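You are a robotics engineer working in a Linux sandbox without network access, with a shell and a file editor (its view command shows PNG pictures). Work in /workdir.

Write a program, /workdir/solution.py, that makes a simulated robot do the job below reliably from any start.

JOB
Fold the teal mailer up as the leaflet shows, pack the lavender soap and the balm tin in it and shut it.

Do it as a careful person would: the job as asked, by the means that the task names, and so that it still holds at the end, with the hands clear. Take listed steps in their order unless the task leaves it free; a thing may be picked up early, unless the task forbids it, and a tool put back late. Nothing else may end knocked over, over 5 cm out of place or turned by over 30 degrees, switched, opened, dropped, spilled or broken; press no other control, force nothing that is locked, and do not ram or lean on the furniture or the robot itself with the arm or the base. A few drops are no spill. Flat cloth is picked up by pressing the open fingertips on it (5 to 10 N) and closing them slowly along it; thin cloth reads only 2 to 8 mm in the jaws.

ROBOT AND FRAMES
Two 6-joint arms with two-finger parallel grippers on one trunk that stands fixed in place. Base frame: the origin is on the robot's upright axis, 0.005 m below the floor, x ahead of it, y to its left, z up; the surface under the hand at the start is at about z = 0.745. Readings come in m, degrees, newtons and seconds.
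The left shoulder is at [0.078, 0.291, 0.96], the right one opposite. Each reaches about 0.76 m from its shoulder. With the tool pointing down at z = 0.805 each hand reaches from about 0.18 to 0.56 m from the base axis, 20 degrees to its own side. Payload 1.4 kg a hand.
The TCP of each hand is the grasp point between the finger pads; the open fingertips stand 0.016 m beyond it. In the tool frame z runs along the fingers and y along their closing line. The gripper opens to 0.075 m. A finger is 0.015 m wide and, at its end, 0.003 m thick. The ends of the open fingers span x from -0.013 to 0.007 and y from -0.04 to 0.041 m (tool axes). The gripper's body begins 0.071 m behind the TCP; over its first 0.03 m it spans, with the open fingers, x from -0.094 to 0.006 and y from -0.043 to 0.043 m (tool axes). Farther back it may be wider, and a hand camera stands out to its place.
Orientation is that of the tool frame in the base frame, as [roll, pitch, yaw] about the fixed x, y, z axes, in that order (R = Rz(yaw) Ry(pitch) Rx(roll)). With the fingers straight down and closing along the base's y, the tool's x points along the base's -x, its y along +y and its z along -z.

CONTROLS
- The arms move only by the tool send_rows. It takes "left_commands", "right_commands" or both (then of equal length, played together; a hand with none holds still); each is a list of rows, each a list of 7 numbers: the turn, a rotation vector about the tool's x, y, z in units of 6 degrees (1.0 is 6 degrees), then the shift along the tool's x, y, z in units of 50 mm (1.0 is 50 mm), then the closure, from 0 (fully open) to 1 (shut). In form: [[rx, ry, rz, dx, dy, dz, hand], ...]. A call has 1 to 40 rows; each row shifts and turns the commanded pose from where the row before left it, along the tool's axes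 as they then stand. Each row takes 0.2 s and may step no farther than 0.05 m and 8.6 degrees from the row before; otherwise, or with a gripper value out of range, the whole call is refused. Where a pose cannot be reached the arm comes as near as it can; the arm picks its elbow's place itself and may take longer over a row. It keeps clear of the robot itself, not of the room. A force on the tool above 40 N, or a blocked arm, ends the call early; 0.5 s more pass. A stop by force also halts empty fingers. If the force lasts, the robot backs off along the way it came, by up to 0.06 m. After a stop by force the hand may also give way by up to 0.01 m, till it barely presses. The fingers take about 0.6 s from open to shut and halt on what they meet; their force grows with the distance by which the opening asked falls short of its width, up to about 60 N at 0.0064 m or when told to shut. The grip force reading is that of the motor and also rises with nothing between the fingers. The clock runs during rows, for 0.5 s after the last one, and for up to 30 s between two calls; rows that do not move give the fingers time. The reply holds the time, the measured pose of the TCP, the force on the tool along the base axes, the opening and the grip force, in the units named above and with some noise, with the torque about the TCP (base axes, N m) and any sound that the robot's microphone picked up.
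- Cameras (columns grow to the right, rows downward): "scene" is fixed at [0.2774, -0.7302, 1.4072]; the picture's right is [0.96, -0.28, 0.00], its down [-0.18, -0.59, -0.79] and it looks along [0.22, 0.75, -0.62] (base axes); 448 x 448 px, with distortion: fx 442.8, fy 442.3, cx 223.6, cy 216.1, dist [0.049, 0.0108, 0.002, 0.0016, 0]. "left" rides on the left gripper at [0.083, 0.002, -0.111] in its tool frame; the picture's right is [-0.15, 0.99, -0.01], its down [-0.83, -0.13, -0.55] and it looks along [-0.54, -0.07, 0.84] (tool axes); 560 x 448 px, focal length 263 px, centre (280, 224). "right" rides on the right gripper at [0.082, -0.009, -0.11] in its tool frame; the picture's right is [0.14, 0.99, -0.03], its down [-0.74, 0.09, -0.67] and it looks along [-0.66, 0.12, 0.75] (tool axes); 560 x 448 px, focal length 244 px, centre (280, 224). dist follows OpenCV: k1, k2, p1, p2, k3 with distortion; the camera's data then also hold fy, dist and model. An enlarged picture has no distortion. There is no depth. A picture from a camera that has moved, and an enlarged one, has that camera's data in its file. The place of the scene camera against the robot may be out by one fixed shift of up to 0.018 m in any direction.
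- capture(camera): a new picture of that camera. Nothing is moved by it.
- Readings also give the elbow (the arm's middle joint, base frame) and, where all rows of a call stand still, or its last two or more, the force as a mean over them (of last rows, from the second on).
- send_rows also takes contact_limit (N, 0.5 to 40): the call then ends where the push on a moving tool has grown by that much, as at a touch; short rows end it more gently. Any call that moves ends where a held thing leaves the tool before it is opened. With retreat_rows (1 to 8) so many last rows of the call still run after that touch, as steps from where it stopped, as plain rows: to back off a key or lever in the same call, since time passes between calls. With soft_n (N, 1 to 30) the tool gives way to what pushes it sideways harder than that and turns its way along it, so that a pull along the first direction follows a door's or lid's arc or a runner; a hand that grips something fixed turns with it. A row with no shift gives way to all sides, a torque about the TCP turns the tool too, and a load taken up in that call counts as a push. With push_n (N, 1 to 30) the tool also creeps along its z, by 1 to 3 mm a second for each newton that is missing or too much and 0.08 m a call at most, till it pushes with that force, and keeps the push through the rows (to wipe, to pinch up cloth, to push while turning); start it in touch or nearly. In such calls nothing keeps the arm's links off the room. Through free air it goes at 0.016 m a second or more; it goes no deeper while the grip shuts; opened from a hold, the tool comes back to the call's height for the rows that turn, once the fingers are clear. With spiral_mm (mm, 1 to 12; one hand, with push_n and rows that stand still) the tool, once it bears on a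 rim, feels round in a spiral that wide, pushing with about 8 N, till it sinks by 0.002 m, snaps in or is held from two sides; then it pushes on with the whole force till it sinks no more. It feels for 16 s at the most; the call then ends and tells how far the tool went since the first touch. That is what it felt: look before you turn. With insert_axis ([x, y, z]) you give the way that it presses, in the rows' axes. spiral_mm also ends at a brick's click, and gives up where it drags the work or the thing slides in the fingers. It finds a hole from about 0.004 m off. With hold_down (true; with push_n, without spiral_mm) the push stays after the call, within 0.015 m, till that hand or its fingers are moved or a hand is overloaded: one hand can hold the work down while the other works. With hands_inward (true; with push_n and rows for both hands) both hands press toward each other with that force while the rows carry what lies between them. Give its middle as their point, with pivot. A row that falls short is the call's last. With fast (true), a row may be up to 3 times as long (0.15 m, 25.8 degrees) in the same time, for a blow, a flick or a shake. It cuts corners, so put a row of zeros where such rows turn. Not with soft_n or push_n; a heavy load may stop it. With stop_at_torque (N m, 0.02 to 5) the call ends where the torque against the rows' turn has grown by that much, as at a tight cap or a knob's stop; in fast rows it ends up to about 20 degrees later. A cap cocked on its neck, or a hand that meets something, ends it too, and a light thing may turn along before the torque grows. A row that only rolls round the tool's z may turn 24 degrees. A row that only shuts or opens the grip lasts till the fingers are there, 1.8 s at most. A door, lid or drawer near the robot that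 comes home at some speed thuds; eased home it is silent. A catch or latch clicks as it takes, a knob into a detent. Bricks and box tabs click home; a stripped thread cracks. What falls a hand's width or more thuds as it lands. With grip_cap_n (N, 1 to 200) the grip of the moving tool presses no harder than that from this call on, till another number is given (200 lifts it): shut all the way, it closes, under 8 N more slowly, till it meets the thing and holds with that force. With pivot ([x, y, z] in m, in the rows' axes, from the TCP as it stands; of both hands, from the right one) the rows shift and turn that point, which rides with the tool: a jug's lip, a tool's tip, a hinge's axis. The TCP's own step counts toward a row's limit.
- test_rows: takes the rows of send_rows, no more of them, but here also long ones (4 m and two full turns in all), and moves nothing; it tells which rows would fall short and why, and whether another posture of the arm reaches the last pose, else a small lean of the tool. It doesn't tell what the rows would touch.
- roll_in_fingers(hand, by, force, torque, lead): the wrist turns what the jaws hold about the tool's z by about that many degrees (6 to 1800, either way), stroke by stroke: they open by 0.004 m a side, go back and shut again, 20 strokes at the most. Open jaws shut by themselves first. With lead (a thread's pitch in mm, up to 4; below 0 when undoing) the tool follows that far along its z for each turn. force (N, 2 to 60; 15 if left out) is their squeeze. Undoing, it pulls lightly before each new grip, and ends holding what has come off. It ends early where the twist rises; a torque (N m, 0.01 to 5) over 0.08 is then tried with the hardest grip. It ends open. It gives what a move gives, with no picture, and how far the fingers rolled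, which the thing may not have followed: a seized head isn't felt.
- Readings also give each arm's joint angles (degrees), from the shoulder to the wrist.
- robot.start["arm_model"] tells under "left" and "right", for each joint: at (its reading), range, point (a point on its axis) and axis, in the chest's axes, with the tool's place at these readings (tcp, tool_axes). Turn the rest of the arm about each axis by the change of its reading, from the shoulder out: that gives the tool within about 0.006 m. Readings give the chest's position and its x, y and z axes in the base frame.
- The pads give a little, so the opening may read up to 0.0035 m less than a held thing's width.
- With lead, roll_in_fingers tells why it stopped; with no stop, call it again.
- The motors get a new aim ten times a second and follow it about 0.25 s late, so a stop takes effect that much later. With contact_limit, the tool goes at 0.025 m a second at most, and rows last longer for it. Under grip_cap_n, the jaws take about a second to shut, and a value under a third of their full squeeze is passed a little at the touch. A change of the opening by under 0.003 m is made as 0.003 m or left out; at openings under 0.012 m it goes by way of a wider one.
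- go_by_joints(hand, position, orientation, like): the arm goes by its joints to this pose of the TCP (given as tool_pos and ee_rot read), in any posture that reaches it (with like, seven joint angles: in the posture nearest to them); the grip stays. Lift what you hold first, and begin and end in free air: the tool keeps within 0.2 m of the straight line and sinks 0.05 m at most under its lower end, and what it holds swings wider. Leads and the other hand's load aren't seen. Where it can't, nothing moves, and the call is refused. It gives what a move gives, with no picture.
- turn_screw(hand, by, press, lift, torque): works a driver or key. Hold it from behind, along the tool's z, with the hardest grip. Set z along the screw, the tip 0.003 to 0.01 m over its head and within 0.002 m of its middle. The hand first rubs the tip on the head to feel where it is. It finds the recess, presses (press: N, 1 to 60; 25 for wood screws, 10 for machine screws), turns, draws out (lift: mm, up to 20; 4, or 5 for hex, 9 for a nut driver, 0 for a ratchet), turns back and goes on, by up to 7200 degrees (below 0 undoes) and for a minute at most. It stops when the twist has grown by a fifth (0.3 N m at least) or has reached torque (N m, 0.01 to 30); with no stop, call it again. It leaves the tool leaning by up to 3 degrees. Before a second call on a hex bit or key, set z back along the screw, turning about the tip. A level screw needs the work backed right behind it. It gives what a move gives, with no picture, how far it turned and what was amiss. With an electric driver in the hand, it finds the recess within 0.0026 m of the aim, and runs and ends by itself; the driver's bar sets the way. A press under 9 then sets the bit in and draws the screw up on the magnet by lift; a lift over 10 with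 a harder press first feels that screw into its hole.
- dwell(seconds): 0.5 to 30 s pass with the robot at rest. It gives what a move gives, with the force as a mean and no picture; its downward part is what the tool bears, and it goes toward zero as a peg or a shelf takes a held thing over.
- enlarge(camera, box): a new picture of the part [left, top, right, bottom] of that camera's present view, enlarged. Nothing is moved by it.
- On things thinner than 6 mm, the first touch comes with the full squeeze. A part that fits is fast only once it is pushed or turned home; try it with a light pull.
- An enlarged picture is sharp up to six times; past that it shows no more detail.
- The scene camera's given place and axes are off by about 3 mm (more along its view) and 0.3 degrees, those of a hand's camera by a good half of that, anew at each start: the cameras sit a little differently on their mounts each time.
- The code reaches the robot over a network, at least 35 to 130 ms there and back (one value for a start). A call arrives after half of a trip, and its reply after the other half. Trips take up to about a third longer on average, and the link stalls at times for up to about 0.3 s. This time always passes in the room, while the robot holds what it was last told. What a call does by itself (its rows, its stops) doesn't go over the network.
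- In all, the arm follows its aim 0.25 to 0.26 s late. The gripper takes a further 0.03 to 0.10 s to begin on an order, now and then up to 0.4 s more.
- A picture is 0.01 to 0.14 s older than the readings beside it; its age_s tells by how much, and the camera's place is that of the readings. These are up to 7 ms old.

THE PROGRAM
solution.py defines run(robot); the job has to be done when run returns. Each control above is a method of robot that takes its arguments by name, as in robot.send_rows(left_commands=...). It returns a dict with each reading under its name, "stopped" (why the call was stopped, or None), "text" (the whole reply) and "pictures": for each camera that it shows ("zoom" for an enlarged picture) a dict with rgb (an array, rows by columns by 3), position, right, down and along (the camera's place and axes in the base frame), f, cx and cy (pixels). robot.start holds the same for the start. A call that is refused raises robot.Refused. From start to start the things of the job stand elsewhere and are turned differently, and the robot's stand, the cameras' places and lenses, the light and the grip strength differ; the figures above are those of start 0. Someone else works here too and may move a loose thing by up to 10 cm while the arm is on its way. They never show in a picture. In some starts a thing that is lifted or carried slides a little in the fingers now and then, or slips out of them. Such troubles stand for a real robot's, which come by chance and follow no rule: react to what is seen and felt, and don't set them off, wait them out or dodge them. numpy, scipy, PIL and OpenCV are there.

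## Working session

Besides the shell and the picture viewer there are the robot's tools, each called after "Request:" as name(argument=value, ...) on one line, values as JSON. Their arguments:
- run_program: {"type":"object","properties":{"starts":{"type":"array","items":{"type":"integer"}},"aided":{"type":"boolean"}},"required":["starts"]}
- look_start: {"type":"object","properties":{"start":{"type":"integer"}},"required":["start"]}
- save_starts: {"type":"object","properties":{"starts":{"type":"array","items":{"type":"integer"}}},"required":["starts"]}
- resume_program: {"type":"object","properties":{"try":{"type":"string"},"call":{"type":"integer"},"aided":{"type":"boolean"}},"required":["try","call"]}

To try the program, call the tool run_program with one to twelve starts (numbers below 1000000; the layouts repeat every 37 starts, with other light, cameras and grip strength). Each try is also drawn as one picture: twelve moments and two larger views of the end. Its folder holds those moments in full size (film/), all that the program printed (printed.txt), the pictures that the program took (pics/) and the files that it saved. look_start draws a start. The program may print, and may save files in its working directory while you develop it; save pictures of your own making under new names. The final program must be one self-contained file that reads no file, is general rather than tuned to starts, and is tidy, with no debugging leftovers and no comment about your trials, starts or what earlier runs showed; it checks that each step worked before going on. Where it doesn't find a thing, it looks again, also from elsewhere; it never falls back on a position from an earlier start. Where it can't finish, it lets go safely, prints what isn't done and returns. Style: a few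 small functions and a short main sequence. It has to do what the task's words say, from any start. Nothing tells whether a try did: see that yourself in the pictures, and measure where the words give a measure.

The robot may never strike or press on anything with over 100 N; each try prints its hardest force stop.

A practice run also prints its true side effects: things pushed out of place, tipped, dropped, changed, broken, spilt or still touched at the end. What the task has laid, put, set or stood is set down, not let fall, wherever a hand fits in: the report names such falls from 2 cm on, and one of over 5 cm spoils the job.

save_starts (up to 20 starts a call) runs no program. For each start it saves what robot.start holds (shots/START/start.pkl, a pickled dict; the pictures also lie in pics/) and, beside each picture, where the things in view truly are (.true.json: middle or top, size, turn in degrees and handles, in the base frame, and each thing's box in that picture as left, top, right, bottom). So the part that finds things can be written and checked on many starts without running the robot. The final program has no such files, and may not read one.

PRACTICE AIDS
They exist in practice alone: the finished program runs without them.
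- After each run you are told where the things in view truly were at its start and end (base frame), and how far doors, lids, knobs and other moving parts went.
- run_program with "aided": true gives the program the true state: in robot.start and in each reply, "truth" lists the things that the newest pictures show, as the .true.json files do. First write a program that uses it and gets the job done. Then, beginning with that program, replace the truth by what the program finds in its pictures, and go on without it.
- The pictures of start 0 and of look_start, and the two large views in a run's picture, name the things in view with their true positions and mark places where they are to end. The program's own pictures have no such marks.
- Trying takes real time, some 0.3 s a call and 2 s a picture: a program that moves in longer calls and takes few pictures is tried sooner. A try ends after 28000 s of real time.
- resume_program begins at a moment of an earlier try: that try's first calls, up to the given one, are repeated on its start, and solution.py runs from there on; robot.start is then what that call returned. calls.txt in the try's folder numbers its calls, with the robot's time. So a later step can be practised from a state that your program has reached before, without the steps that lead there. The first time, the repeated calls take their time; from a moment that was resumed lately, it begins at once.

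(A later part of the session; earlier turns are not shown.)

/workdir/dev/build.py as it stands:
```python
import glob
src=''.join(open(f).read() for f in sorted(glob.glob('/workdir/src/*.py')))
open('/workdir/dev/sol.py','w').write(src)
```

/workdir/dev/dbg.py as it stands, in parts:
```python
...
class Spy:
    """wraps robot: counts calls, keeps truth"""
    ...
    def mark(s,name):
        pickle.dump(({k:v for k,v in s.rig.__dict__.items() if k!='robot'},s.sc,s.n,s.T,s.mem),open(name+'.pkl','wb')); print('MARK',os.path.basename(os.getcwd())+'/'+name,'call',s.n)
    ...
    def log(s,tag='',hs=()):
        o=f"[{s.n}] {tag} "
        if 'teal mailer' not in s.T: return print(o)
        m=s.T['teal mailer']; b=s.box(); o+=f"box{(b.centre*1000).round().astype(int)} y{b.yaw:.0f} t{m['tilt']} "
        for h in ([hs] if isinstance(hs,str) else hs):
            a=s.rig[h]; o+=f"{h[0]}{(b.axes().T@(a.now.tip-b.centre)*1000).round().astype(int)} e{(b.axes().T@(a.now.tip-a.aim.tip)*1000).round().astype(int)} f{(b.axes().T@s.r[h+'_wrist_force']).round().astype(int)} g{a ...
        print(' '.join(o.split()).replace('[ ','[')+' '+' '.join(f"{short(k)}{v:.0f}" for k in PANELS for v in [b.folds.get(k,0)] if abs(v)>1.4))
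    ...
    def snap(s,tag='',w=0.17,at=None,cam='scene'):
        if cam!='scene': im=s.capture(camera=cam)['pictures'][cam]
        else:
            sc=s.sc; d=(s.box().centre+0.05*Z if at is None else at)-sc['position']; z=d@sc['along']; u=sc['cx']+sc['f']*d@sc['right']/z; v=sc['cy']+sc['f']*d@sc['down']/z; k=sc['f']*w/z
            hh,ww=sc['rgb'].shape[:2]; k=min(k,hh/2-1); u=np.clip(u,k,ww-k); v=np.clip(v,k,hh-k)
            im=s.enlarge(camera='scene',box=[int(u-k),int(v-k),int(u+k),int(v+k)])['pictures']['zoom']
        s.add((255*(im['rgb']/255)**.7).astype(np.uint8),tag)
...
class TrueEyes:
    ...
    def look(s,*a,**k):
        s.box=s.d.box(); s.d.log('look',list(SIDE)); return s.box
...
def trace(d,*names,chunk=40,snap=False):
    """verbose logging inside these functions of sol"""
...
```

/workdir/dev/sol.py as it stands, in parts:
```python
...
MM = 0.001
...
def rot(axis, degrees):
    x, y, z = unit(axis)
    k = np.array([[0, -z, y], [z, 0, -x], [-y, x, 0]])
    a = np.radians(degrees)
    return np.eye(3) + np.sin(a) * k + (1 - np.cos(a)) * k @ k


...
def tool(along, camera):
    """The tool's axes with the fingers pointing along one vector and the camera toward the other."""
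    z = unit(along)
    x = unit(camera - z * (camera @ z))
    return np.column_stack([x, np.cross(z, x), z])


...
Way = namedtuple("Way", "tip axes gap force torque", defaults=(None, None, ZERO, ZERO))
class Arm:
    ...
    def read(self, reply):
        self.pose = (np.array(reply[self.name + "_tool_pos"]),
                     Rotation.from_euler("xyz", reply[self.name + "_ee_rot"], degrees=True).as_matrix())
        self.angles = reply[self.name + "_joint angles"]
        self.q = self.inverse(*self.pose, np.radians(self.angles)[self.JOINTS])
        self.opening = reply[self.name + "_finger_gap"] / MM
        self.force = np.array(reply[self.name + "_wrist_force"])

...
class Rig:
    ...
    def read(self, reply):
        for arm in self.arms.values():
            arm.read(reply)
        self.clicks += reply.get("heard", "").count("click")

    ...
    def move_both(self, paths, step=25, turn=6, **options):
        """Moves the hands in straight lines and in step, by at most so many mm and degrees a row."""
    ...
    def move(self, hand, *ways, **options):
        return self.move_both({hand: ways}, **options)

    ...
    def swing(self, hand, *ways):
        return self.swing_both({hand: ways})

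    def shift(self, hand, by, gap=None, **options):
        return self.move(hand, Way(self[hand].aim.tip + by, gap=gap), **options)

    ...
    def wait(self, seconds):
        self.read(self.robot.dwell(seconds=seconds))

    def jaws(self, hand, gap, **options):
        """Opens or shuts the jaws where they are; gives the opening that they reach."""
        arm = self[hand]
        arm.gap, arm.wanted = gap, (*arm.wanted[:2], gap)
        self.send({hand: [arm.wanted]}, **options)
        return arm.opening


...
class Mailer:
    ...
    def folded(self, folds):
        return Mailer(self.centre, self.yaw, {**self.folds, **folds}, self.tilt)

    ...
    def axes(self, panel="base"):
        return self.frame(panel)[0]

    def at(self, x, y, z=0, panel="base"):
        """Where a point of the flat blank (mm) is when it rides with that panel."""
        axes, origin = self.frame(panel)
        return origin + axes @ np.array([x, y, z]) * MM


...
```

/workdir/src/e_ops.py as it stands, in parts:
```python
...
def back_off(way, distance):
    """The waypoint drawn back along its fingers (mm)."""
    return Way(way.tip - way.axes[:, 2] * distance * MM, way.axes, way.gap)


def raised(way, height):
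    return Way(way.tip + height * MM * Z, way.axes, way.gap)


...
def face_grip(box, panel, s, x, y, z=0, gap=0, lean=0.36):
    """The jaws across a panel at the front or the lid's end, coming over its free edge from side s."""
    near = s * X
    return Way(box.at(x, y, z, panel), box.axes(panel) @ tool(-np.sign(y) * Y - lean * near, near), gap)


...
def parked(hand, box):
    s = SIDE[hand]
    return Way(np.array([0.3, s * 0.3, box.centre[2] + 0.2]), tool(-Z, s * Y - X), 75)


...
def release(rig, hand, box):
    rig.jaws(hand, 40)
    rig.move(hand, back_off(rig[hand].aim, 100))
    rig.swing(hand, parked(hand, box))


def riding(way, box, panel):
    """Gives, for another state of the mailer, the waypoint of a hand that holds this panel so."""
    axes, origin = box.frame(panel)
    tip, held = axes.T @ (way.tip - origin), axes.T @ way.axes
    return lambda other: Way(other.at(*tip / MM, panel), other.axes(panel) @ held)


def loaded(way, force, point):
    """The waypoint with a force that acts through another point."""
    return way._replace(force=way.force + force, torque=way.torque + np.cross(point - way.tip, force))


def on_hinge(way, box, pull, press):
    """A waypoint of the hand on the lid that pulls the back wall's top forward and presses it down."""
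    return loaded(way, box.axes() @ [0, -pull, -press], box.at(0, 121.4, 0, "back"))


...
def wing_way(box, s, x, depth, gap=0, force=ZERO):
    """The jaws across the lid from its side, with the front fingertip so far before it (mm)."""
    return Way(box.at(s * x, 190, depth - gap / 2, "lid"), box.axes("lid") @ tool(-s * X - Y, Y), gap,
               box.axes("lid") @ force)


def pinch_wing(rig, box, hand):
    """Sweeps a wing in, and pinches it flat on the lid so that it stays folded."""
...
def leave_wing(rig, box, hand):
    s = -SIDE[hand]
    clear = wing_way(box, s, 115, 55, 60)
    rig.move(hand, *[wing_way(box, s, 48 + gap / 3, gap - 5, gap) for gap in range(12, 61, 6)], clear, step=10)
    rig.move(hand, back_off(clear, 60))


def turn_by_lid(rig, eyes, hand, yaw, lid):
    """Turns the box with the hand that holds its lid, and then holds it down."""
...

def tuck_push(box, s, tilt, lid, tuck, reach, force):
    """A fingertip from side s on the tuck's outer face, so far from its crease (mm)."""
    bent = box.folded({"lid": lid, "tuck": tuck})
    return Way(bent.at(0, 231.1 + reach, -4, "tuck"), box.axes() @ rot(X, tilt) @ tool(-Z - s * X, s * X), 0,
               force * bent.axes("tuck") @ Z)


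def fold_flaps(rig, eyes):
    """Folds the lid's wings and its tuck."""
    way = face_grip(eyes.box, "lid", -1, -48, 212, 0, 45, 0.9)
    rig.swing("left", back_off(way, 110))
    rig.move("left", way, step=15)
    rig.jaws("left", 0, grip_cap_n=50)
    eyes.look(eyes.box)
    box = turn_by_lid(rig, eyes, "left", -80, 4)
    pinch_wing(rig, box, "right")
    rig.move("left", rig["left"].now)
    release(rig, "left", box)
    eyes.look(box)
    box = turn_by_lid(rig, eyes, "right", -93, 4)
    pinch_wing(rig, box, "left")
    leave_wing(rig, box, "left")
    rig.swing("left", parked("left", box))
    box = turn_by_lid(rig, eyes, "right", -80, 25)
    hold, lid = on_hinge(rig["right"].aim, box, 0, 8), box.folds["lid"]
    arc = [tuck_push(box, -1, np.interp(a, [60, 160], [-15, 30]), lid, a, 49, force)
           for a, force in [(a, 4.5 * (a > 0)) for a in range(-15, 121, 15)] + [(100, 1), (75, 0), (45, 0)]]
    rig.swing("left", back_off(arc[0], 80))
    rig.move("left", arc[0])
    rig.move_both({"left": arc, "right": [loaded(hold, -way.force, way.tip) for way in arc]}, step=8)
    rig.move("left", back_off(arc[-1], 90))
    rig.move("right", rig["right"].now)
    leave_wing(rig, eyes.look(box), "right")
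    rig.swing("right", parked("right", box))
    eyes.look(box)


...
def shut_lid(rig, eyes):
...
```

```bash
cd /workdir && sed -E 's/ (fe|be|o|t|i)[+-][0-9]+//g' tmp/log.txt
```

```text
[287] look box[372 -8 747] y-88 t0 l[-85 26 14] e[4 -8 -3] f[1 -2 10] g9.0 r[85 23 15] e[0 -2 2] f[0 -2 6] g11.6 F88 B88 L-4
[294] look box[373 -12 747] y-86 t0 l[-316 -54 202] e[0 -3 2] f[0 0 -1] g74.5 r[283 -87 199] e[1 6 -1] f[-1 -1 -1] g75.1 F89 B89 L-3
> pack
[296] . box[373 -12 747] y-86 t0 l[-400 83 92] e[-2 -8 -4] f[0 1 0] g74.5 F89 B89 L-3
[297] . box[373 -12 747] y-86 t0 l[-397 83 31] e[1 -7 -5] f[0 0 0] g74.5 F89 B89 L-3
[298] . box[373 -12 747] y-86 t0 l[-398 91 34] e[0 1 -2] f[0 1 -1] g74.5 F89 B89 L-3
[299] . box[373 -12 747] y-86 t0 l[-398 91 37] e[0 0 1] f[0 0 -1] g74.5 F89 B89 L-3
[300] . box[373 -12 747] y-86 t0 l[-399 91 37] e[-1 1 1] f[-1 2 0] g74.5 F89 B89 L-3
[301] . box[373 -12 747] y-86 t0 l[-399 88 3] e[-1 -2 -3] f[0 0 0] g74.5 F89 B89 L-3
[302] . box[373 -12 747] y-86 t0 l[-399 89 2] e[-1 -2 -4] f[-1 0 2] g47.3 F89 B89 L-3
[303] . box[373 -12 747] y-86 t0 l[-400 93 106] e[-2 3 0] f[0 0 -2] g47.3 F89 B89 L-3
[304] . box[373 -12 747] y-86 t0 l[-170 -40 107] e[0 -5 -3] f[1 1 0] g47.3 F89 B89 L-3
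[305] . box[373 -12 747] y-86 t0 l[-33 -1 74] e[-5 -1 -6] f[-1 -1 -1] g47.3 F89 B89 L-3
[306] . box[373 -12 747] y-86 t0 l[-27 2 77] e[1 2 -3] f[1 0 -1] g47.3 F89 B89 L-3
[307] . box[373 -12 747] y-86 t0 l[-30 -1 79] e[-2 -1 -1] f[2 2 0] g47.3 F89 B89 L-3
[308] . box[373 -12 747] y-86 t0 l[-30 -1 79] e[-2 -1 -1] f[1 1 -2] g47.3 F89 B89 L-3
[309] . box[373 -12 747] y-86 t0 l[-33 -3 15] e[-3 -3 -4] f[0 0 0] g47.3 F89 B89 L-3
[310] . box[373 -12 747] y-86 t0 l[-31 -2 7] e[-1 -2 -2] f[0 -1 1] g47.3 F89 B89 L-3
[311] . box[370 -9 747] y-88 t0 l[-28 1 7] e[-1 -1 -2] f[1 0 0] g54.2 F89 B89 L-3
[312] . box[369 -7 747] y-88 t0 l[-165 -40 109] e[-2 -2 -1] f[0 0 1] g54.2 F89 B89 L-3
[313] . box[369 -7 747] y-88 t0 l[-308 -58 198] e[1 2 -2] f[0 -1 -1] g75.1 F89 B89 L-3
[313] look box[369 -7 747] y-88 t0 l[-308 -58 198] e[1 2 -2] f[0 -1 -1] g75.1 r[291 -78 200] e[0 0 0] f[0 0 -2] g75.1 F89 B89 L-3
lavender soap [411.9  94.3   9. ] 231.36637064511058 [0.077, 0.049, 0.021]
balm tin [-395.9   78.3    7. ] 16.366370645110592 [0.049, 0.049, 0.018]
> pack
[317] . box[369 -7 747] y-88 t0 r[413 89 92] e[2 -5 -4] f[0 -2 0] g75.1 F89 B89 L-3
[318] . box[369 -7 747] y-88 t0 r[413 87 32] e[1 -7 -4] f[1 0 0] g75.1 F89 B89 L-3
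[319] . box[369 -7 747] y-88 t0 r[411 95 34] e[-1 0 -2] f[0 -1 0] g75.1 F89 B89 L-3
[320] . box[369 -7 747] y-88 t0 r[412 93 35] e[0 -1 -1] f[0 -2 0] g75.1 F89 B89 L-3
[321] . box[369 -7 747] y-88 t0 r[410 92 34] e[-2 -2 -2] f[0 -2 0] g75.1 F89 B89 L-3
[322] . box[369 -7 747] y-88 t0 r[409 93 4] e[-3 -1 -2] f[0 0 1] g75.1 F89 B89 L-3
[323] . box[369 -7 747] y-88 t0 r[409 94 4] e[-3 0 -2] f[0 0 0] g49.0 F89 B89 L-3
[324] . box[369 -7 747] y-88 t0 r[410 96 102] e[-2 1 -4] f[0 0 -2] g49.0 F89 B89 L-3
[325] . box[369 -7 747] y-88 t0 r[173 -39 106] e[3 -4 -4] f[-1 1 -1] g49.0 F89 B89 L-3
[326] . box[369 -7 747] y-88 t0 r[33 -5 74] e[5 -5 -5] f[2 0 0] g49.0 F89 B89 L-3
[327] . box[369 -7 747] y-88 t0 r[27 0 78] e[-1 0 -2] f[-1 1 -1] g49.0 F89 B89 L-3
[328] . box[369 -7 747] y-88 t0 r[29 -1 81] e[1 -1 1] f[0 0 -2] g49.0 F89 B89 L-3
[329] . box[369 -7 747] y-88 t0 r[27 -1 80] e[-1 -1 0] f[-1 -1 0] g49.0 F89 B89 L-3
[330] . box[369 -7 747] y-88 t0 r[33 -7 13] e[3 -7 -6] f[1 0 0] g49.0 F89 B89 L-3
[331] . box[369 -7 747] y-88 t0 r[29 -2 11] e[-1 -2 2] f[1 -1 4] g49.0 F89 B89 L-3
[332] . box[368 -10 747] y-87 t0 r[26 -1 6] e[-1 -2 -3] f[0 -1 3] g56.0 F89 B89 L-3
[333] . box[368 -11 747] y-87 t0 r[166 -39 109] e[1 -2 -1] f[-1 1 0] g56.0 F89 B89 L-3
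[334] . box[368 -11 747] y-87 t0 r[286 -76 200] e[0 5 0] f[2 -2 -1] g75.1 F89 B89 L-3
[334] look box[368 -11 747] y-87 t0 l[-314 -56 198] e[0 -3 -2] f[0 -1 -1] g75.1 r[286 -76 200] e[0 5 0] f[2 -2 -1] g75.1 F89 B89 L-3
lavender soap [28.7 -7.4 12. ] -88.68635589354543 [0.077, 0.049, 0.021]
balm tin [-398.4   86.8    7. ] 15.313644106454575 [0.049, 0.049, 0.018]
MARK 076_start0/a call 336
[339] look box[368 -11 747] y-87 t0 l[-49 64 152] e[-1 0 -4] f[0 -2 1] g2.0 r[286 -82 200] e[1 0 0] f[0 -2 -1] g75.1 F89 B89 L-3
[340] look box[382 -5 748] y-80 t0 l[-51 58 152] e[1 -8 1] f[1 1 2] g2.0 r[277 -132 199] e[1 -1 0] f[0 -1 -1] g75.1 F89 B89 L2
[353] look box[379 -4 747] y-81 t0 l[-310 -34 200] e[2 -2 -1] f[1 1 0] g75.1 r[54 51 129] e[2 -7 -5] f[0 -2 1] g5.5 F89 B91 w+172
[354] look box[391 0 747] y-93 t0 l[-295 -111 200] e[0 -4 -1] f[1 2 0] g75.1 r[54 47 130] e[0 -4 1] f[0 0 0] g5.5 F89 B91 L3 w+172
[366] look box[384 1 747] y-82 t0 l[-308 -42 200] e[0 -1 0] f[0 2 0] g74.8 r[52 27 124] e[-4 -5 7] f[0 0 0] g5.2 F90 B91 L20 w+172 w-94
[374] look box[384 1 747] y-82 t0 l[-65 -13 251] e[-1 -1 -1] f[0 0 -2] g0.0 r[53 24 123] e[0 1 3] f[0 3 0] g5.5 F90 B91 L23 T61 w+172 w-94
[377] look box[376 -3 747] y-88 t0 l[-67 -12 251] e[-1 -1 -1] f[0 0 0] g0.0 r[294 -88 199] e[0 -1 -1] f[0 1 -1] g75.1 F90 B91 L6 T60 w+104 w-94
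lavender soap [ 29.7 -10.   12. ] -87.98798537739754 [0.077, 0.049, 0.021]
balm tin [-391.7   73.6    7. ] 16.012014622602464 [0.049, 0.049, 0.018]
MARK 076_start0/b call 378
> shut_lid
[380] . box[376 -3 747] y-88 t0 l[-87 93 198] e[-3 3 -9] f[-1 -3 -1] g0.0 F90 B91 L6 T60 w+104 w-94
[381] . box[376 -3 747] y-88 t0 l[-1 61 138] e[-1 -5 -2] f[0 -1 0] g0.0 F90 B91 L6 T60 w+104 w-94
[382] . box[340 -5 747] y-86 t0 l[-2 44 116] e[-2 6 1] f[0 3 3] g0.0 F90 B91 L18 T60 w+103 w-94
[383] . box[340 -5 747] y-86 t0 r[76 -92 188] e[1 -3 -5] f[0 1 0] g0.0 F90 B91 L18 T60 w+103 w-94
[384] . box[340 -5 747] y-86 t0 r[-1 -39 130] e[1 -2 -3] f[1 -1 0] g0.0 F90 B91 L18 T60 w+103 w-94
[385] . box[310 -10 747] y-72 t0 l[4 56 79] e[-5 5 -7] f[-1 2 3] g0.0 r[5 17 78] e[6 5 3] f[0 1 2] g0.0 F90 B91 L9 T49 w+103 w-94
[386] . box[308 -10 747] y-71 t0 r[58 -53 139] e[-2 4 4] f[-1 0 0] g0.0 F90 B91 L8 T49 w+103 w-94
[387] . box[307 -10 747] y-71 t0 r[274 -98 200] e[2 2 0] f[0 -2 0] g74.2 F90 B91 L7 T49 w+103 w-94
[387] look box[307 -10 747] y-71 t0 l[5 56 77] e[-6 3 -9] f[-1 0 1] g0.0 r[274 -98 200] e[2 2 0] f[0 -2 0] g74.2 F90 B91 L7 T49 w+103 w-94
[388] . box[258 -33 752] y-63 t6 l[1 49 82] e[2 13 -1] f[0 1 -1] g0.0 F90 B91 L13 T49 w+103 w-94
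[389] . box[256 -32 747] y-60 t0 l[-75 67 159] e[2 2 1] f[0 0 -1] g0.0 F90 B91 L6 T49 w+103 w-94
[390] . box[256 -32 747] y-60 t0 l[-261 208 200] e[3 2 0] f[-1 -1 -1] g75.1 F90 B91 L6 T49 w+103 w-94
[390] look box[256 -32 747] y-60 t0 l[-261 208 200] e[3 2 0] f[-1 -1 -1] g75.1 r[254 -99 201] e[1 -2 1] f[0 -1 -1] g74.2 F90 B91 L6 T49 w+103 w-94
[392] end box[256 -32 747] y-60 t0 F90 B91 L6 T49 w+103 w-94
```

View /workdir/tmp/sheet0.png

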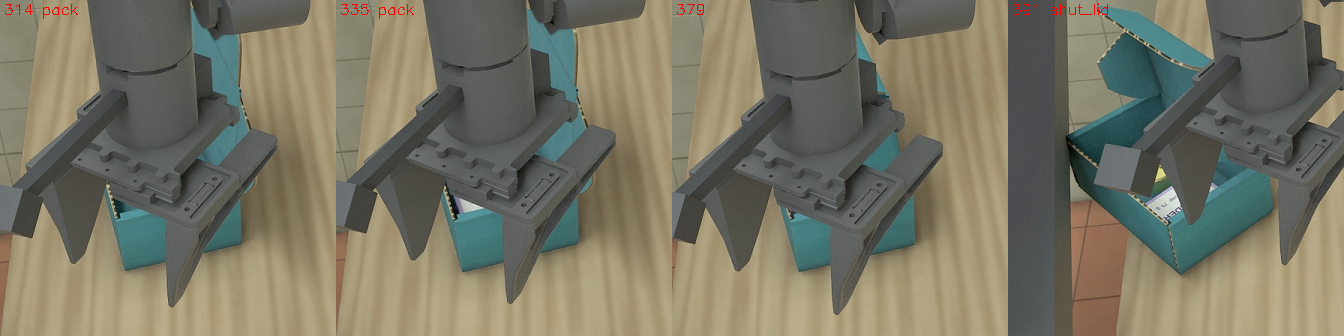

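```bash
cd /workdir && python3 - <<'E'
s=open('src/e_ops.py').read()
s=s.replace('''    box = turn_by_lid(rig, eyes, "right", -80, 25)
    hold, lid = on_hinge(rig["right"].aim, box, 0, 8), box.folds["lid"]
''','''    box = turn_by_lid(rig, eyes, "right", -68, 4)
    held = riding(rig["right"].aim, box, "lid")
    ways = [on_hinge(held(box.folded({"lid": a}))._replace(torque=torque * box.axes() @ X), box, 0, 8)
            for a, torque in ((20, 0.15), (35, 0.2), (50, 0.2), (60, 0.2), (72, 0.2), (72, 0.2), (55, 0.07), (36, 0))]
    rig.move("right", *ways, step=8)
    box = eyes.look(box.folded({"lid": 36}))
    hold, lid = on_hinge(rig["right"].now, box, 0, 8), box.folds["lid"]
''')
s=s.replace("clear = wing_way(box, s, 115, 55, 60)","clear = wing_way(box, s, 115, 45, 50)").replace("range(12, 61, 6)], clear","range(14, 51, 6)], clear")
open('src/e_ops.py','w').write(s)
E
python3 dev/build.py; cat > solution.py <<'E'
import sys; sys.path.insert(0,'/workdir/dev')
from dbg import *
def run(robot):
    d=Spy(robot,'076_start0/a'); rig=d.rig; eyes=TrueEyes(d); box=eyes.look()
    trace(d,'pack','shut_lid',chunk=6)
    fold_flaps(rig,eyes); d.mark('b')
    sol.shut_lid(rig,eyes); rig.shift('right',.15*X-.1*Y); rig.wait(20); d.log('end'); d.snap()
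E
```

```text
(no output)
```

Request:
resume_program(try="076_start0", call=336, aided=true)

```text
start 0: the program ran to its end; ended at 771 s after 69 calls; force stops 0; side effects: none; picture: runs/077_start0/film.png
truly, at the start (base frame, m): teal mailer middle [0.424, 0.087, 0.747], turned 111.0 degrees; lavender soap middle [0.304, -0.266, 0.756], turned 176.0 degrees; teal mailer inside top [0.421, 0.086, 0.748], turned 111.0 degrees; balm tin middle [0.436, 0.391, 0.754], turned -72.0 degrees; teal mailer right back ear middle [0.304, 0.159, 0.747], turned to 0.0 degrees (shut 90.0, open 0.0); teal mailer right lid wing middle [0.224, 0.119, 0.747], turned to 0.0 degrees (shut 90.0, open 0.0); teal mailer right outer wall middle [0.382, 0.201, 0.747], turned to -0.0 degrees (shut 90.0, open 0.0); teal mailer right wall top middle [0.369, 0.234, 0.747], turned to 0.0 degrees (shut 90.0, open 0.0); teal mailer back wall middle [0.341, 0.056, 0.747], turned to -0.0 degrees (shut 90.0, open 0.0); teal mailer left lid wing middle [0.295, -0.07, 0.747], turned to 0.0 degrees (shut 90.0, open 0.0); teal mailer right inner wall middle [0.357, 0.267, 0.747], turned to 0.0 degrees (shut 90.0, open 0.0); teal mailer lid middle [0.259, 0.025, 0.747], turned to -0.0 degrees (shut 90.0, open 0.0); teal mailer tuck flap middle [0.181, -0.005, 0.747], turned to -0.0 degrees (shut 90.0, open 0.0); teal mailer left back ear middle [0.381, -0.047, 0.747], turned to 0.0 degrees (shut 90.0, open 0.0); teal mailer right front ear middle [0.468, 0.221, 0.747], turned to -0.0 degrees (shut 90.0, open 0.0); teal mailer front wall middle [0.507, 0.119, 0.747], turned to 0.0 degrees (shut 90.0, open 0.0)
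truly, at the end (base frame, m): teal mailer middle [0.413, 0.01, 0.747], turned -67.0 degrees; lavender soap middle [0.409, -0.019, 0.759], turned -158.0 degrees; balm tin middle [0.389, 0.04, 0.757], turned -10.0 degrees; teal mailer left wall top middle [0.38, 0.089, 0.812], turned to 88.7 degrees (shut 90.0, open 0.0); teal mailer left lid wing middle [0.381, 0.079, 0.825], turned to 93.3 degrees (shut 90.0, open 0.0); teal mailer left outer wall middle [0.379, 0.092, 0.78], turned to 89.6 degrees (shut 90.0, open 0.0); teal mailer left inner wall middle [0.382, 0.085, 0.78], turned to 90.7 degrees (shut 90.0, open 0.0); teal mailer left front ear middle [0.351, 0.077, 0.778], turned to 89.5 degrees (shut 90.0, open 0.0); teal mailer tuck flap middle [0.355, -0.014, 0.871], turned to 46.0 degrees (shut 90.0, open 0.0); teal mailer lid middle [0.423, 0.014, 0.844], turned to 53.1 degrees (shut 90.0, open 0.0); teal mailer right wall top middle [0.445, -0.069, 0.812], turned to 85.8 degrees (shut 90.0, open 0.0); teal mailer back wall middle [0.464, 0.032, 0.78], turned to 91.2 degrees (shut 90.0, open 0.0); teal mailer right lid wing middle [0.437, -0.057, 0.825], turned to 103.2 degrees (shut 90.0, open 0.0); teal mailer front wall middle [0.361, -0.011, 0.779], turned to 90.4 degrees (shut 90.0, open 0.0); leaflet middle [0.759, -0.21, 0.878], turned -90.0 degrees; teal mailer right outer wall middle [0.447, -0.072, 0.78], turned to 89.6 degrees (shut 90.0, open 0.0)
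truly, parts that move: teal mailer right back ear turns from 90 (shut) to 0 (open) degrees: 0 at the start, 0 to 0 on the way, 0 at the end; teal mailer right lid wing turns from 90 (shut) to 0 (open) degrees: 0 at the start, 0 to 172 on the way, 103.2 at the end; teal mailer right outer wall turns from 90 (shut) to 0 (open) degrees: -0 at the start, -0 to 89.6 on the way, 89.6 at the end; teal mailer right wall top turns from 90 (shut) to 0 (open) degrees: 0 at the start, 0 to 86 on the way, 85.8 at the end; teal mailer back wall turns from 90 (shut) to 0 (open) degrees: -0 at the start, -0 to 91.2 on the way, 91.2 at the end; teal mailer left lid wing turns from 90 (shut) to 0 (open) degrees: 0 at the start, 0 to 172 on the way, 93.3 at the end; teal mailer right inner wall turns from 90 (shut) to 0 (open) degrees: 0 at the start, 0 to 0 on the way, 0 at the end; teal mailer lid turns from 90 (shut) to 0 (open) degrees: -0 at the start, -3.5 to 86.3 on the way, 53.1 at the end
```

```bash
cd /workdir && sed -E 's/ (fe|be|o|t|i)[+-][0-9]+//g' tmp/log.txt
```

```text
[339] look box[368 -11 747] y-87 t0 l[-314 -56 198] e[0 -3 -2] f[1 0 0] g75.1 r[286 -82 200] e[0 -1 0] f[1 -1 -1] g75.1 F89 B89 L-3
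[342] look box[368 -11 747] y-87 t0 l[-50 64 148] e[-2 0 -7] f[-1 0 3] g2.0 r[286 -82 200] e[0 -1 0] f[0 -1 -1] g75.1 F89 B89 L-3
[343] look box[383 -5 748] y-80 t1 l[-53 57 148] e[0 -8 1] f[1 0 3] g2.0 r[277 -133 199] e[0 -1 0] f[0 -2 -1] g75.1 F89 B89 L2
[356] look box[380 -3 747] y-81 t0 l[-309 -35 199] e[2 -1 -2] f[0 2 0] g75.1 r[55 52 129] e[2 -6 -5] f[0 -2 0] g5.5 F89 B91 w+172
[357] look box[389 -1 747] y-92 t0 l[-298 -101 200] e[0 -2 -1] f[0 2 0] g75.1 r[55 47 130] e[0 -5 1] f[0 1 0] g5.5 F89 B91 L3 w+172
[369] look box[395 2 747] y-70 t0 l[-314 10 199] e[-1 -2 -1] f[0 2 1] g75.1 r[53 46 128] e[-3 5 2] f[-1 -1 0] g5.2 F90 B91 L4 w+172 w-93
[371] look box[393 1 747] y-70 t0 l[-314 14 199] e[-1 -2 -1] f[0 1 0] g75.1 r[52 10 110] e[-1 -5 -3] f[1 -2 8] g5.5 F90 B90 L40 w+172 w-93
[377] look box[392 1 747] y-69 t0 l[-66 -46 219] e[-2 -3 -1] f[0 -1 -1] g0.0 r[51 10 113] e[0 1 3] f[-1 1 3] g5.5 F90 B90 L40 T60 w+172 w-93
[380] look box[391 2 747] y-70 t0 l[-64 -46 219] e[-2 -3 -1] f[1 -1 -1] g0.0 r[250 -187 199] e[-3 2 -1] f[1 1 -1] g74.8 F90 B90 L36 T60 w+104 w-93
MARK 077_start0/b call 380
> shut_lid
[381] . box[391 2 747] y-70 t0 l[-88 46 199] e[-4 -1 -4] f[-1 -1 -1] g0.0 F90 B90 L36 T60 w+104 w-93
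[382] . box[391 2 747] y-70 t0 l[-4 26 132] e[-4 -2 -4] f[-1 -2 0] g0.0 F90 B90 L36 T60 w+104 w-93
[383] . box[391 2 747] y-70 t0 l[-3 10 113] e[-3 8 -2] f[0 3 0] g0.0 F90 B90 L49 T60 w+103 w-93
[384] . box[391 2 747] y-70 t0 l[-3 7 110] e[-3 4 -6] f[1 2 1] g0.0 F90 B91 L53 T60 w+103 w-93
[385] . box[391 2 747] y-70 t0 r[186 -146 172] e[108 -25 -23] f[0 0 1] g0.0 F90 B91 L53 T60 w+103 w-93
[386] . box[391 2 747] y-70 t0 r[107 -121 182] e[28 0 -13] f[1 1 1] g0.0 F90 B91 L53 T60 w+103 w-93
[387] . box[391 2 747] y-70 t0 r[79 -123 191] e[1 -2 -4] f[0 1 1] g0.0 F90 B91 L53 T60 w+103 w-93
[388] . box[391 2 747] y-70 t0 r[-1 -77 131] e[-1 -6 -4] f[1 -1 0] g0.0 F90 B91 L53 T60 w+103 w-93
[389] . box[391 2 747] y-70 t0 l[-4 6 109] e[-4 20 22] f[0 1 0] g0.0 r[0 -65 112] e[0 -10 35] f[0 -1 2] g0.0 F90 B91 L55 T71 w+103 w-93
[390] . box[412 10 747] y-68 t0 l[-3 -20 105] e[-2 16 17] f[1 2 2] g0.0 r[-1 -61 98] e[2 16 21] f[0 -1 1] g0.0 F90 B91 L66 T72 w+103 w-93
[391] . box[413 10 747] y-67 t0 l[-6 -37 81] e[-4 1 -6] f[0 0 3] g0.0 r[0 -74 78] e[4 4 2] f[1 -1 0] g0.0 F90 B91 L83 T60 w+103 w-93
[392] . box[413 10 747] y-67 t0 r[71 -131 137] e[0 1 1] f[0 0 -2] g0.0 F90 B91 L83 T60 w+103 w-93
[393] . box[413 10 747] y-67 t0 r[153 -139 132] e[-89 85 -68] f[0 -2 -1] g75.1 F90 B91 L83 T60 w+103 w-93
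[394] . box[413 10 747] y-67 t0 r[224 -195 175] e[-18 29 -25] f[1 -2 0] g75.1 F90 B91 L83 T60 w+103 w-93
[395] . box[413 10 747] y-67 t0 r[243 -219 200] e[0 4 0] f[-2 -1 -1] g75.1 F90 B91 L83 T60 w+103 w-93
[395] look box[413 10 747] y-67 t0 l[-5 -37 81] e[-3 1 -6] f[0 1 2] g0.0 r[243 -219 200] e[0 4 0] f[-2 -1 -1] g75.1 F90 B91 L83 T60 w+103 w-93
[396] . box[413 10 747] y-67 t0 l[-2 -14 75] e[-2 5 -13] f[1 0 4] g0.0 F90 B91 L85 T54 w+103 w-93
[397] . box[413 10 747] y-67 t0 l[1 -13 71] e[1 6 -18] f[0 0 12] g0.0 F90 B91 L86 T44 w+103 w-93
[398] . box[413 10 747] y-67 t0 l[3 -14 76] e[3 5 -12] f[0 1 0] g0.0 F90 B91 L85 T46 w+103 w-93
[399] . box[413 10 747] y-67 t0 l[1 -16 90] e[1 3 1] f[1 0 0] g0.0 F90 B91 L75 T46 w+103 w-93
[400] . box[413 10 747] y-67 t0 l[-84 -2 158] e[0 5 0] f[0 0 -1] g0.0 F90 B91 L53 T46 w+103 w-93
[401] . box[413 10 747] y-67 t0 l[-246 20 174] e[65 13 -26] f[0 -1 -1] g74.8 F90 B91 L53 T46 w+103 w-93
[402] . box[413 10 747] y-67 t0 l[-309 10 199] e[3 2 -1] f[0 -1 -2] g74.8 F90 B91 L53 T46 w+103 w-93
[402] look box[413 10 747] y-67 t0 l[-309 10 199] e[3 2 -1] f[0 -1 -2] g74.8 r[242 -225 201] e[0 -1 1] f[0 -2 -1] g75.1 F90 B91 L53 T46 w+103 w-93
[404] end box[413 10 747] y-67 t0 F90 B91 L53 T46 w+103 w-93
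```

View /workdir/tmp/sheet0.png

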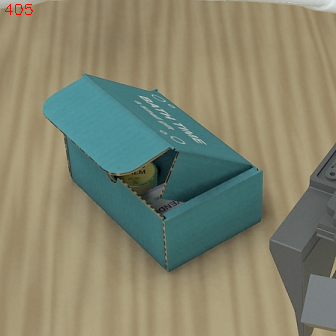

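```bash
cd /workdir && python3 - <<'E'
s=open('src/e_ops.py').read()
i=s.index('def tuck_push')
s=s[:i]+'''def fold_wings(rig, eyes):
    """Folds both wings; the right hand keeps its hold on the lid."""
    way = face_grip(eyes.box, "lid", -1, -48, 212, 0, 45, 0.9)
    rig.swing("left", back_off(way, 110))
    rig.move("left", way, step=15)
    rig.jaws("left", 0, grip_cap_n=50)
    eyes.look(eyes.box)
    box = turn_by_lid(rig, eyes, "left", -80, 4)
    pinch_wing(rig, box, "right")
    rig.move("left", rig["left"].now)
    release(rig, "left", box)
    eyes.look(box)
    box = turn_by_lid(rig, eyes, "right", -93, 4)
    pinch_wing(rig, box, "left")
    leave_wing(rig, box, "left")
    rig.swing("left", parked("left", box))


def tuck_push(box, lid, tuck, reach, force):
    """The left fingertips on the tuck's outer face, so far from its crease (mm)."""
    bent = box.folded({"lid": lid, "tuck": tuck})
    axes = box.axes() @ rot(X, np.interp(lid + tuck, [90, 190], [-20, 30])) @ tool(X - Z, -X)
    return Way(bent.at(-5, 231.1 + reach, -4, "tuck"), axes, 0, force * bent.axes("tuck") @ Z)


def lid_push(box, angle, height=5, force=0):
    return Way(box.folded({"lid": angle}).at(-5, 205, -height, "lid"), box.axes() @ tool(X - Z, -X), 0, -force * Z)


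def tuck_in(rig, eyes):
    """Folds the tuck and lowers the lid till the tuck is behind the front wall."""
    box = turn_by_lid(rig, eyes, "right", -68, 4)
    grip = riding(rig["right"].aim, box, "lid")

    def hold(angle):
        return on_hinge(grip(box.folded({"lid": angle}))._replace(torque=0.2 * box.axes() @ X), box, 0, 8)

    rig.move("right", hold(20), hold(40), step=8)
    box = eyes.look(box.folded({"lid": 40}))
    grip = riding(rig["right"].now, box, "lid")
    stages = [(40, angle, 49, 4.5 * (angle > 0)) for angle in range(-15, 121, 15)]
    stages += [(46, 124, 47, 4.5), (52, 122, 42, 4.5), (58, 120, 36, 4.5), (64, 114, 30, 4), (69, 106, 24, 2), (69, 80, 24, 0)]
    arc = [tuck_push(box, *stage) for stage in stages]
    rig.swing("left", back_off(arc[0], 80))
    rig.move("left", arc[0])
    rig.move_both({"left": arc, "right": [loaded(hold(stage[0]), -way.force, way.tip) for stage, way in zip(stages, arc)]},
                  step=7)
    rig.move("left", raised(arc[-1], 50), lid_push(box, 69, 30))
    eyes.look(box.folded({"lid": 69, "tuck": 104}))


def press_lid(rig, eyes):
    box = eyes.box
    lid = box.folds["lid"]
    rig.move("left", lid_push(box, lid), lid_push(box, lid, 5, 1.5), step=5)
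    way = rig["right"].now
    rig.move("right", *[Way(back_off(way, out).tip + (gap - 6) / 2 * MM * box.axes("lid") @ Z, way.axes, gap)
                        for out, gap in ((0, 6), (0, 14), (18, 20), (36, 25), (80, 25))], step=6)
    rig.swing("right", parked("right", box))
    box = eyes.look(box)
    rig.move("left", *[lid_push(box, angle, 5, 4) for angle in (80, 85, 90)],
             *[lid_push(box, 90, 5, force) for force in (6, 9, 12, 12, 12, 12, 6, 0)], lid_push(box, 90, 25), step=5)
    rig.move("left", back_off(lid_push(box, 90, 25), 110))
    rig.swing("left", parked("left", box))
    eyes.look(box)
'''
s=s.replace("clear = wing_way(box, s, 115, 45, 50)","clear = wing_way(box, s, 115, 35, 40)").replace("48 + gap / 3, gap - 5, gap) for gap in range(14, 51, 6)], clear","44 + gap / 2, gap - 5, gap) for gap in range(12, 41, 4)], clear")
open('src/e_ops.py','w').write(s)
E
python3 dev/build.py; cat > solution.py <<'E'
import sys; sys.path.insert(0,'/workdir/dev')
from dbg import *
def run(robot):
    d=Spy(robot,'076_start0/a'); rig=d.rig; eyes=TrueEyes(d); box=eyes.look()
    trace(d,'tuck_in','press_lid',chunk=6)
    fold_wings(rig,eyes); d.mark('a')
    sol.tuck_in(rig,eyes); d.mark('b'); sol.press_lid(rig,eyes); rig.shift('right',.15*X-.1*Y); rig.wait(20); d.log('end'); d.snap()
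E
```

```text
(no output)
```

Request:
resume_program(try="076_start0", call=336, aided=true)

```text
start 0: the program ran to its end; ended at 754 s after 64 calls; force stops 0; side effects: none; picture: runs/078_start0/film.png
truly, at the start (base frame, m): teal mailer middle [0.424, 0.087, 0.747], turned 111.0 degrees; lavender soap middle [0.304, -0.266, 0.756], turned 176.0 degrees; teal mailer inside top [0.421, 0.086, 0.748], turned 111.0 degrees; balm tin middle [0.436, 0.391, 0.754], turned -72.0 degrees; teal mailer right back ear middle [0.304, 0.159, 0.747], turned to 0.0 degrees (shut 90.0, open 0.0); teal mailer right lid wing middle [0.224, 0.119, 0.747], turned to 0.0 degrees (shut 90.0, open 0.0); teal mailer right outer wall middle [0.382, 0.201, 0.747], turned to -0.0 degrees (shut 90.0, open 0.0); teal mailer right wall top middle [0.369, 0.234, 0.747], turned to 0.0 degrees (shut 90.0, open 0.0); teal mailer back wall middle [0.341, 0.056, 0.747], turned to -0.0 degrees (shut 90.0, open 0.0); teal mailer left lid wing middle [0.295, -0.07, 0.747], turned to 0.0 degrees (shut 90.0, open 0.0); teal mailer right inner wall middle [0.357, 0.267, 0.747], turned to 0.0 degrees (shut 90.0, open 0.0); teal mailer lid middle [0.259, 0.025, 0.747], turned to -0.0 degrees (shut 90.0, open 0.0); teal mailer tuck flap middle [0.181, -0.005, 0.747], turned to -0.0 degrees (shut 90.0, open 0.0); teal mailer left back ear middle [0.381, -0.047, 0.747], turned to 0.0 degrees (shut 90.0, open 0.0); teal mailer right front ear middle [0.468, 0.221, 0.747], turned to -0.0 degrees (shut 90.0, open 0.0); teal mailer front wall middle [0.507, 0.119, 0.747], turned to 0.0 degrees (shut 90.0, open 0.0)
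truly, at the end (base frame, m): teal mailer middle [0.376, -0.029, 0.747], turned -73.0 degrees; lavender soap middle [0.367, -0.058, 0.759], turned -163.0 degrees; teal mailer left wall top middle [0.351, 0.052, 0.812], turned to 88.7 degrees (shut 90.0, open 0.0); teal mailer left outer wall middle [0.35, 0.056, 0.78], turned to 89.6 degrees (shut 90.0, open 0.0); teal mailer left lid wing middle [0.351, 0.043, 0.797], turned to 92.6 degrees (shut 90.0, open 0.0); teal mailer left inner wall middle [0.352, 0.049, 0.78], turned to 90.7 degrees (shut 90.0, open 0.0); teal mailer right wall top middle [0.401, -0.11, 0.812], turned to 85.9 degrees (shut 90.0, open 0.0); teal mailer right outer wall middle [0.402, -0.114, 0.78], turned to 89.6 degrees (shut 90.0, open 0.0); teal mailer right lid wing middle [0.394, -0.098, 0.797], turned to 103.3 degrees (shut 90.0, open 0.0); teal mailer right inner wall middle [0.4, -0.107, 0.78], turned to 93.4 degrees (shut 90.0, open 0.0); teal mailer lid middle [0.377, -0.029, 0.82], turned to 80.1 degrees (shut 90.0, open 0.0); leaflet middle [0.759, -0.21, 0.878], turned -90.0 degrees; teal mailer tuck flap middle [0.325, -0.045, 0.799], turned to 98.1 degrees (shut 90.0, open 0.0); teal mailer back wall middle [0.429, -0.013, 0.78], turned to 91.2 degrees (shut 90.0, open 0.0); teal mailer front wall middle [0.321, -0.046, 0.779], turned to 89.2 degrees (shut 90.0, open 0.0)
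truly, parts that move: teal mailer right back ear turns from 90 (shut) to 0 (open) degrees: 0 at the start, 0 to 0 on the way, 0 at the end; teal mailer right lid wing turns from 90 (shut) to 0 (open) degrees: 0 at the start, 0 to 172 on the way, 103.3 at the end; teal mailer right outer wall turns from 90 (shut) to 0 (open) degrees: -0 at the start, -0 to 89.6 on the way, 89.6 at the end; teal mailer right wall top turns from 90 (shut) to 0 (open) degrees: 0 at the start, 0 to 85.9 on the way, 85.9 at the end; teal mailer back wall turns from 90 (shut) to 0 (open) degrees: -0 at the start, -0 to 91.2 on the way, 91.2 at the end; teal mailer left lid wing turns from 90 (shut) to 0 (open) degrees: 0 at the start, 0 to 172 on the way, 92.6 at the end; teal mailer right inner wall turns from 90 (shut) to 0 (open) degrees: 0 at the start, 0 to 93.4 on the way, 93.4 at the end; teal mailer lid turns from 90 (shut) to 0 (open) degrees: -0 at the start, -3.4 to 80.2 on the way, 80.1 at the end
```

```bash
cd /workdir && sed -E 's/ (fe|be|o|t|i)[+-][0-9]+//g' tmp/log.txt | tail -n +6
```

```text
MARK 078_start0/a call 368
> tuck_in
[369] . box[390 1 747] y-80 t0 r[53 47 129] e[6 -9 2] f[0 -1 0] g5.2 F90 B91 L3 w+172 w-93
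[370] . box[392 0 747] y-70 t0 r[54 47 128] e[-1 3 2] f[0 -2 1] g5.2 F90 B91 L4 w+172 w-93
[370] look box[392 0 747] y-70 t0 l[-315 18 196] e[-2 -1 -4] f[1 1 0] g75.1 r[54 47 128] e[-1 3 2] f[0 -2 1] g5.2 F90 B91 L4 w+172 w-93
[371] . box[392 0 747] y-70 t0 r[55 47 126] e[1 0 -2] f[-1 -1 8] g5.2 F90 B91 L4 w+172 w-93
[372] . box[392 -1 747] y-69 t0 r[55 14 114] e[2 3 3] f[0 0 11] g5.2 F90 B91 L34 w+172 w-93
[373] . box[392 -1 747] y-69 t0 r[54 9 110] e[1 -2 0] f[0 -1 10] g5.2 F90 B91 L39 w+172 w-93
[373] look box[392 -1 747] y-69 t0 l[-316 19 196] e[-2 -1 -4] f[1 2 0] g75.1 r[54 9 110] e[1 -2 0] f[0 -1 10] g5.2 F90 B91 L39 w+172 w-93
[374] . box[392 -1 747] y-69 t0 l[-120 10 218] e[-58 25 -28] f[-1 -2 -1] g0.0 F90 B91 L40 w+172 w-93
[375] . box[392 -1 747] y-69 t0 l[-63 -15 241] e[-1 1 -5] f[0 -2 -1] g0.0 F90 B91 L40 w+172 w-93
[376] . box[392 -1 747] y-69 t0 l[-8 -36 187] e[-3 -1 -6] f[0 1 0] g0.0 F90 B91 L40 w+172 w-93
[377] . box[392 -1 747] y-69 t0 l[-7 -59 168] e[-2 5 85] f[0 5 5] g0.0 r[55 6 108] e[1 14 27] f[-1 0 2] g5.5 F90 B91 L42 T22 w+172 w-93
[378] . box[392 -1 747] y-69 t0 l[-9 -67 130] e[-3 -4 47] f[1 0 2] g0.0 r[54 5 109] e[0 13 27] f[-1 4 4] g5.5 F90 B91 L42 T70 w+172 w-93
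[379] . box[392 -1 747] y-69 t0 l[-9 -39 101] e[-4 25 18] f[0 -2 2] g0.0 r[53 4 108] e[-2 11 26] f[-2 6 6] g5.5 F90 B91 L43 T118 w+172 w-93
[380] . box[389 -3 747] y-68 t0 l[-12 -47 73] e[-5 13 -10] f[0 -4 0] g0.0 r[51 -10 84] e[-3 -5 3] f[-1 4 9] g5.5 F90 B91 L66 T115 w+172 w-93
[381] . box[389 -3 747] y-68 t0 l[-9 -61 82] e[-2 -1 -2] f[0 0 -1] g0.0 r[53 -9 79] e[-1 -4 -3] f[0 -1 9] g5.5 F89 B91 L71 T103 w+172 w-93
[382] . box[389 -3 747] y-68 t0 l[-11 -7 118] e[-5 3 -3] f[-1 0 1] g0.0 F89 B91 L71 T103 w+172 w-93
[382] look box[389 -3 747] y-68 t0 l[-11 -7 118] e[-5 3 -3] f[-1 0 1] g0.0 r[53 -9 79] e[-1 -4 -3] f[0 0 8] g5.5 F89 B91 L71 T103 w+172 w-93
MARK 078_start0/b call 382
> press_lid
[383] . box[389 -3 747] y-68 t0 l[-5 -20 95] e[0 3 1] f[0 -1 2] g0.0 F89 B91 L71 T103 w+172 w-93
[384] . box[389 -3 747] y-68 t0 l[-5 -20 95] e[0 4 0] f[0 0 2] g0.0 F89 B91 L71 T103 w+172 w-93
[385] . box[381 -18 747] y-71 t0 r[56 -11 81] e[-43 36 -13] f[-1 1 0] g24.6 F89 B91 L71 T103 w+148 w-93
[386] . box[376 -29 747] y-73 t0 r[75 -23 86] e[-17 13 -8] f[0 2 -2] g24.9 F89 B91 L68 T104 w+106 w-93
[387] . box[376 -29 747] y-73 t0 r[91 -36 94] e[-1 -1 -1] f[-1 0 -1] g24.9 F89 B91 L68 T104 w+103 w-93
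[388] . box[376 -29 747] y-73 t0 r[126 -12 74] e[-110 141 -126] f[0 0 -1] g74.8 F89 B91 L68 T104 w+103 w-93
[389] . box[376 -29 747] y-73 t0 r[176 -53 106] e[-61 99 -94] f[1 0 0] g74.8 F89 B91 L68 T104 w+103 w-93
[390] . box[376 -29 747] y-73 t0 r[235 -148 199] e[-2 4 -1] f[0 0 -1] g74.8 F89 B91 L68 T104 w+103 w-93
[390] look box[376 -29 747] y-73 t0 l[-25 0 92] e[-1 3 -2] f[0 0 2] g0.0 r[235 -148 199] e[-2 4 -1] f[0 0 -1] g74.8 F89 B91 L68 T104 w+103 w-93
[391] . box[376 -29 747] y-73 t0 l[-8 -21 83] e[-3 8 -5] f[-2 0 3] g0.0 F89 B91 L80 T98 w+103 w-93
[392] . box[376 -29 747] y-73 t0 l[7 -16 81] e[12 13 -8] f[-1 3 8] g0.0 F89 B91 L80 T98 w+103 w-93
[393] . box[376 -29 747] y-73 t0 l[6 -12 80] e[12 16 -9] f[0 1 9] g0.0 F89 B91 L80 T98 w+103 w-93
[394] . box[376 -29 747] y-73 t0 l[-8 -22 85] e[-3 7 -3] f[0 1 0] g0.0 F89 B91 L80 T98 w+103 w-93
[395] . box[376 -29 747] y-73 t0 l[-82 -27 166] e[1 1 0] f[1 1 0] g0.0 F89 B91 L80 T98 w+103 w-93
[396] . box[376 -29 747] y-73 t0 l[-267 36 174] e[69 12 -26] f[-1 -2 0] g75.1 F89 B91 L80 T98 w+103 w-93
[397] . box[376 -29 747] y-73 t0 l[-332 29 196] e[5 4 -4] f[0 -1 -1] g75.1 F89 B91 L80 T98 w+103 w-93
[397] look box[376 -29 747] y-73 t0 l[-332 29 196] e[5 4 -4] f[0 -1 -1] g75.1 r[236 -155 201] e[0 -2 1] f[0 -1 -1] g74.8 F89 B91 L80 T98 w+103 w-93
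[399] end box[376 -29 747] y-73 t0 F89 B91 L80 T98 w+103 w-93
```

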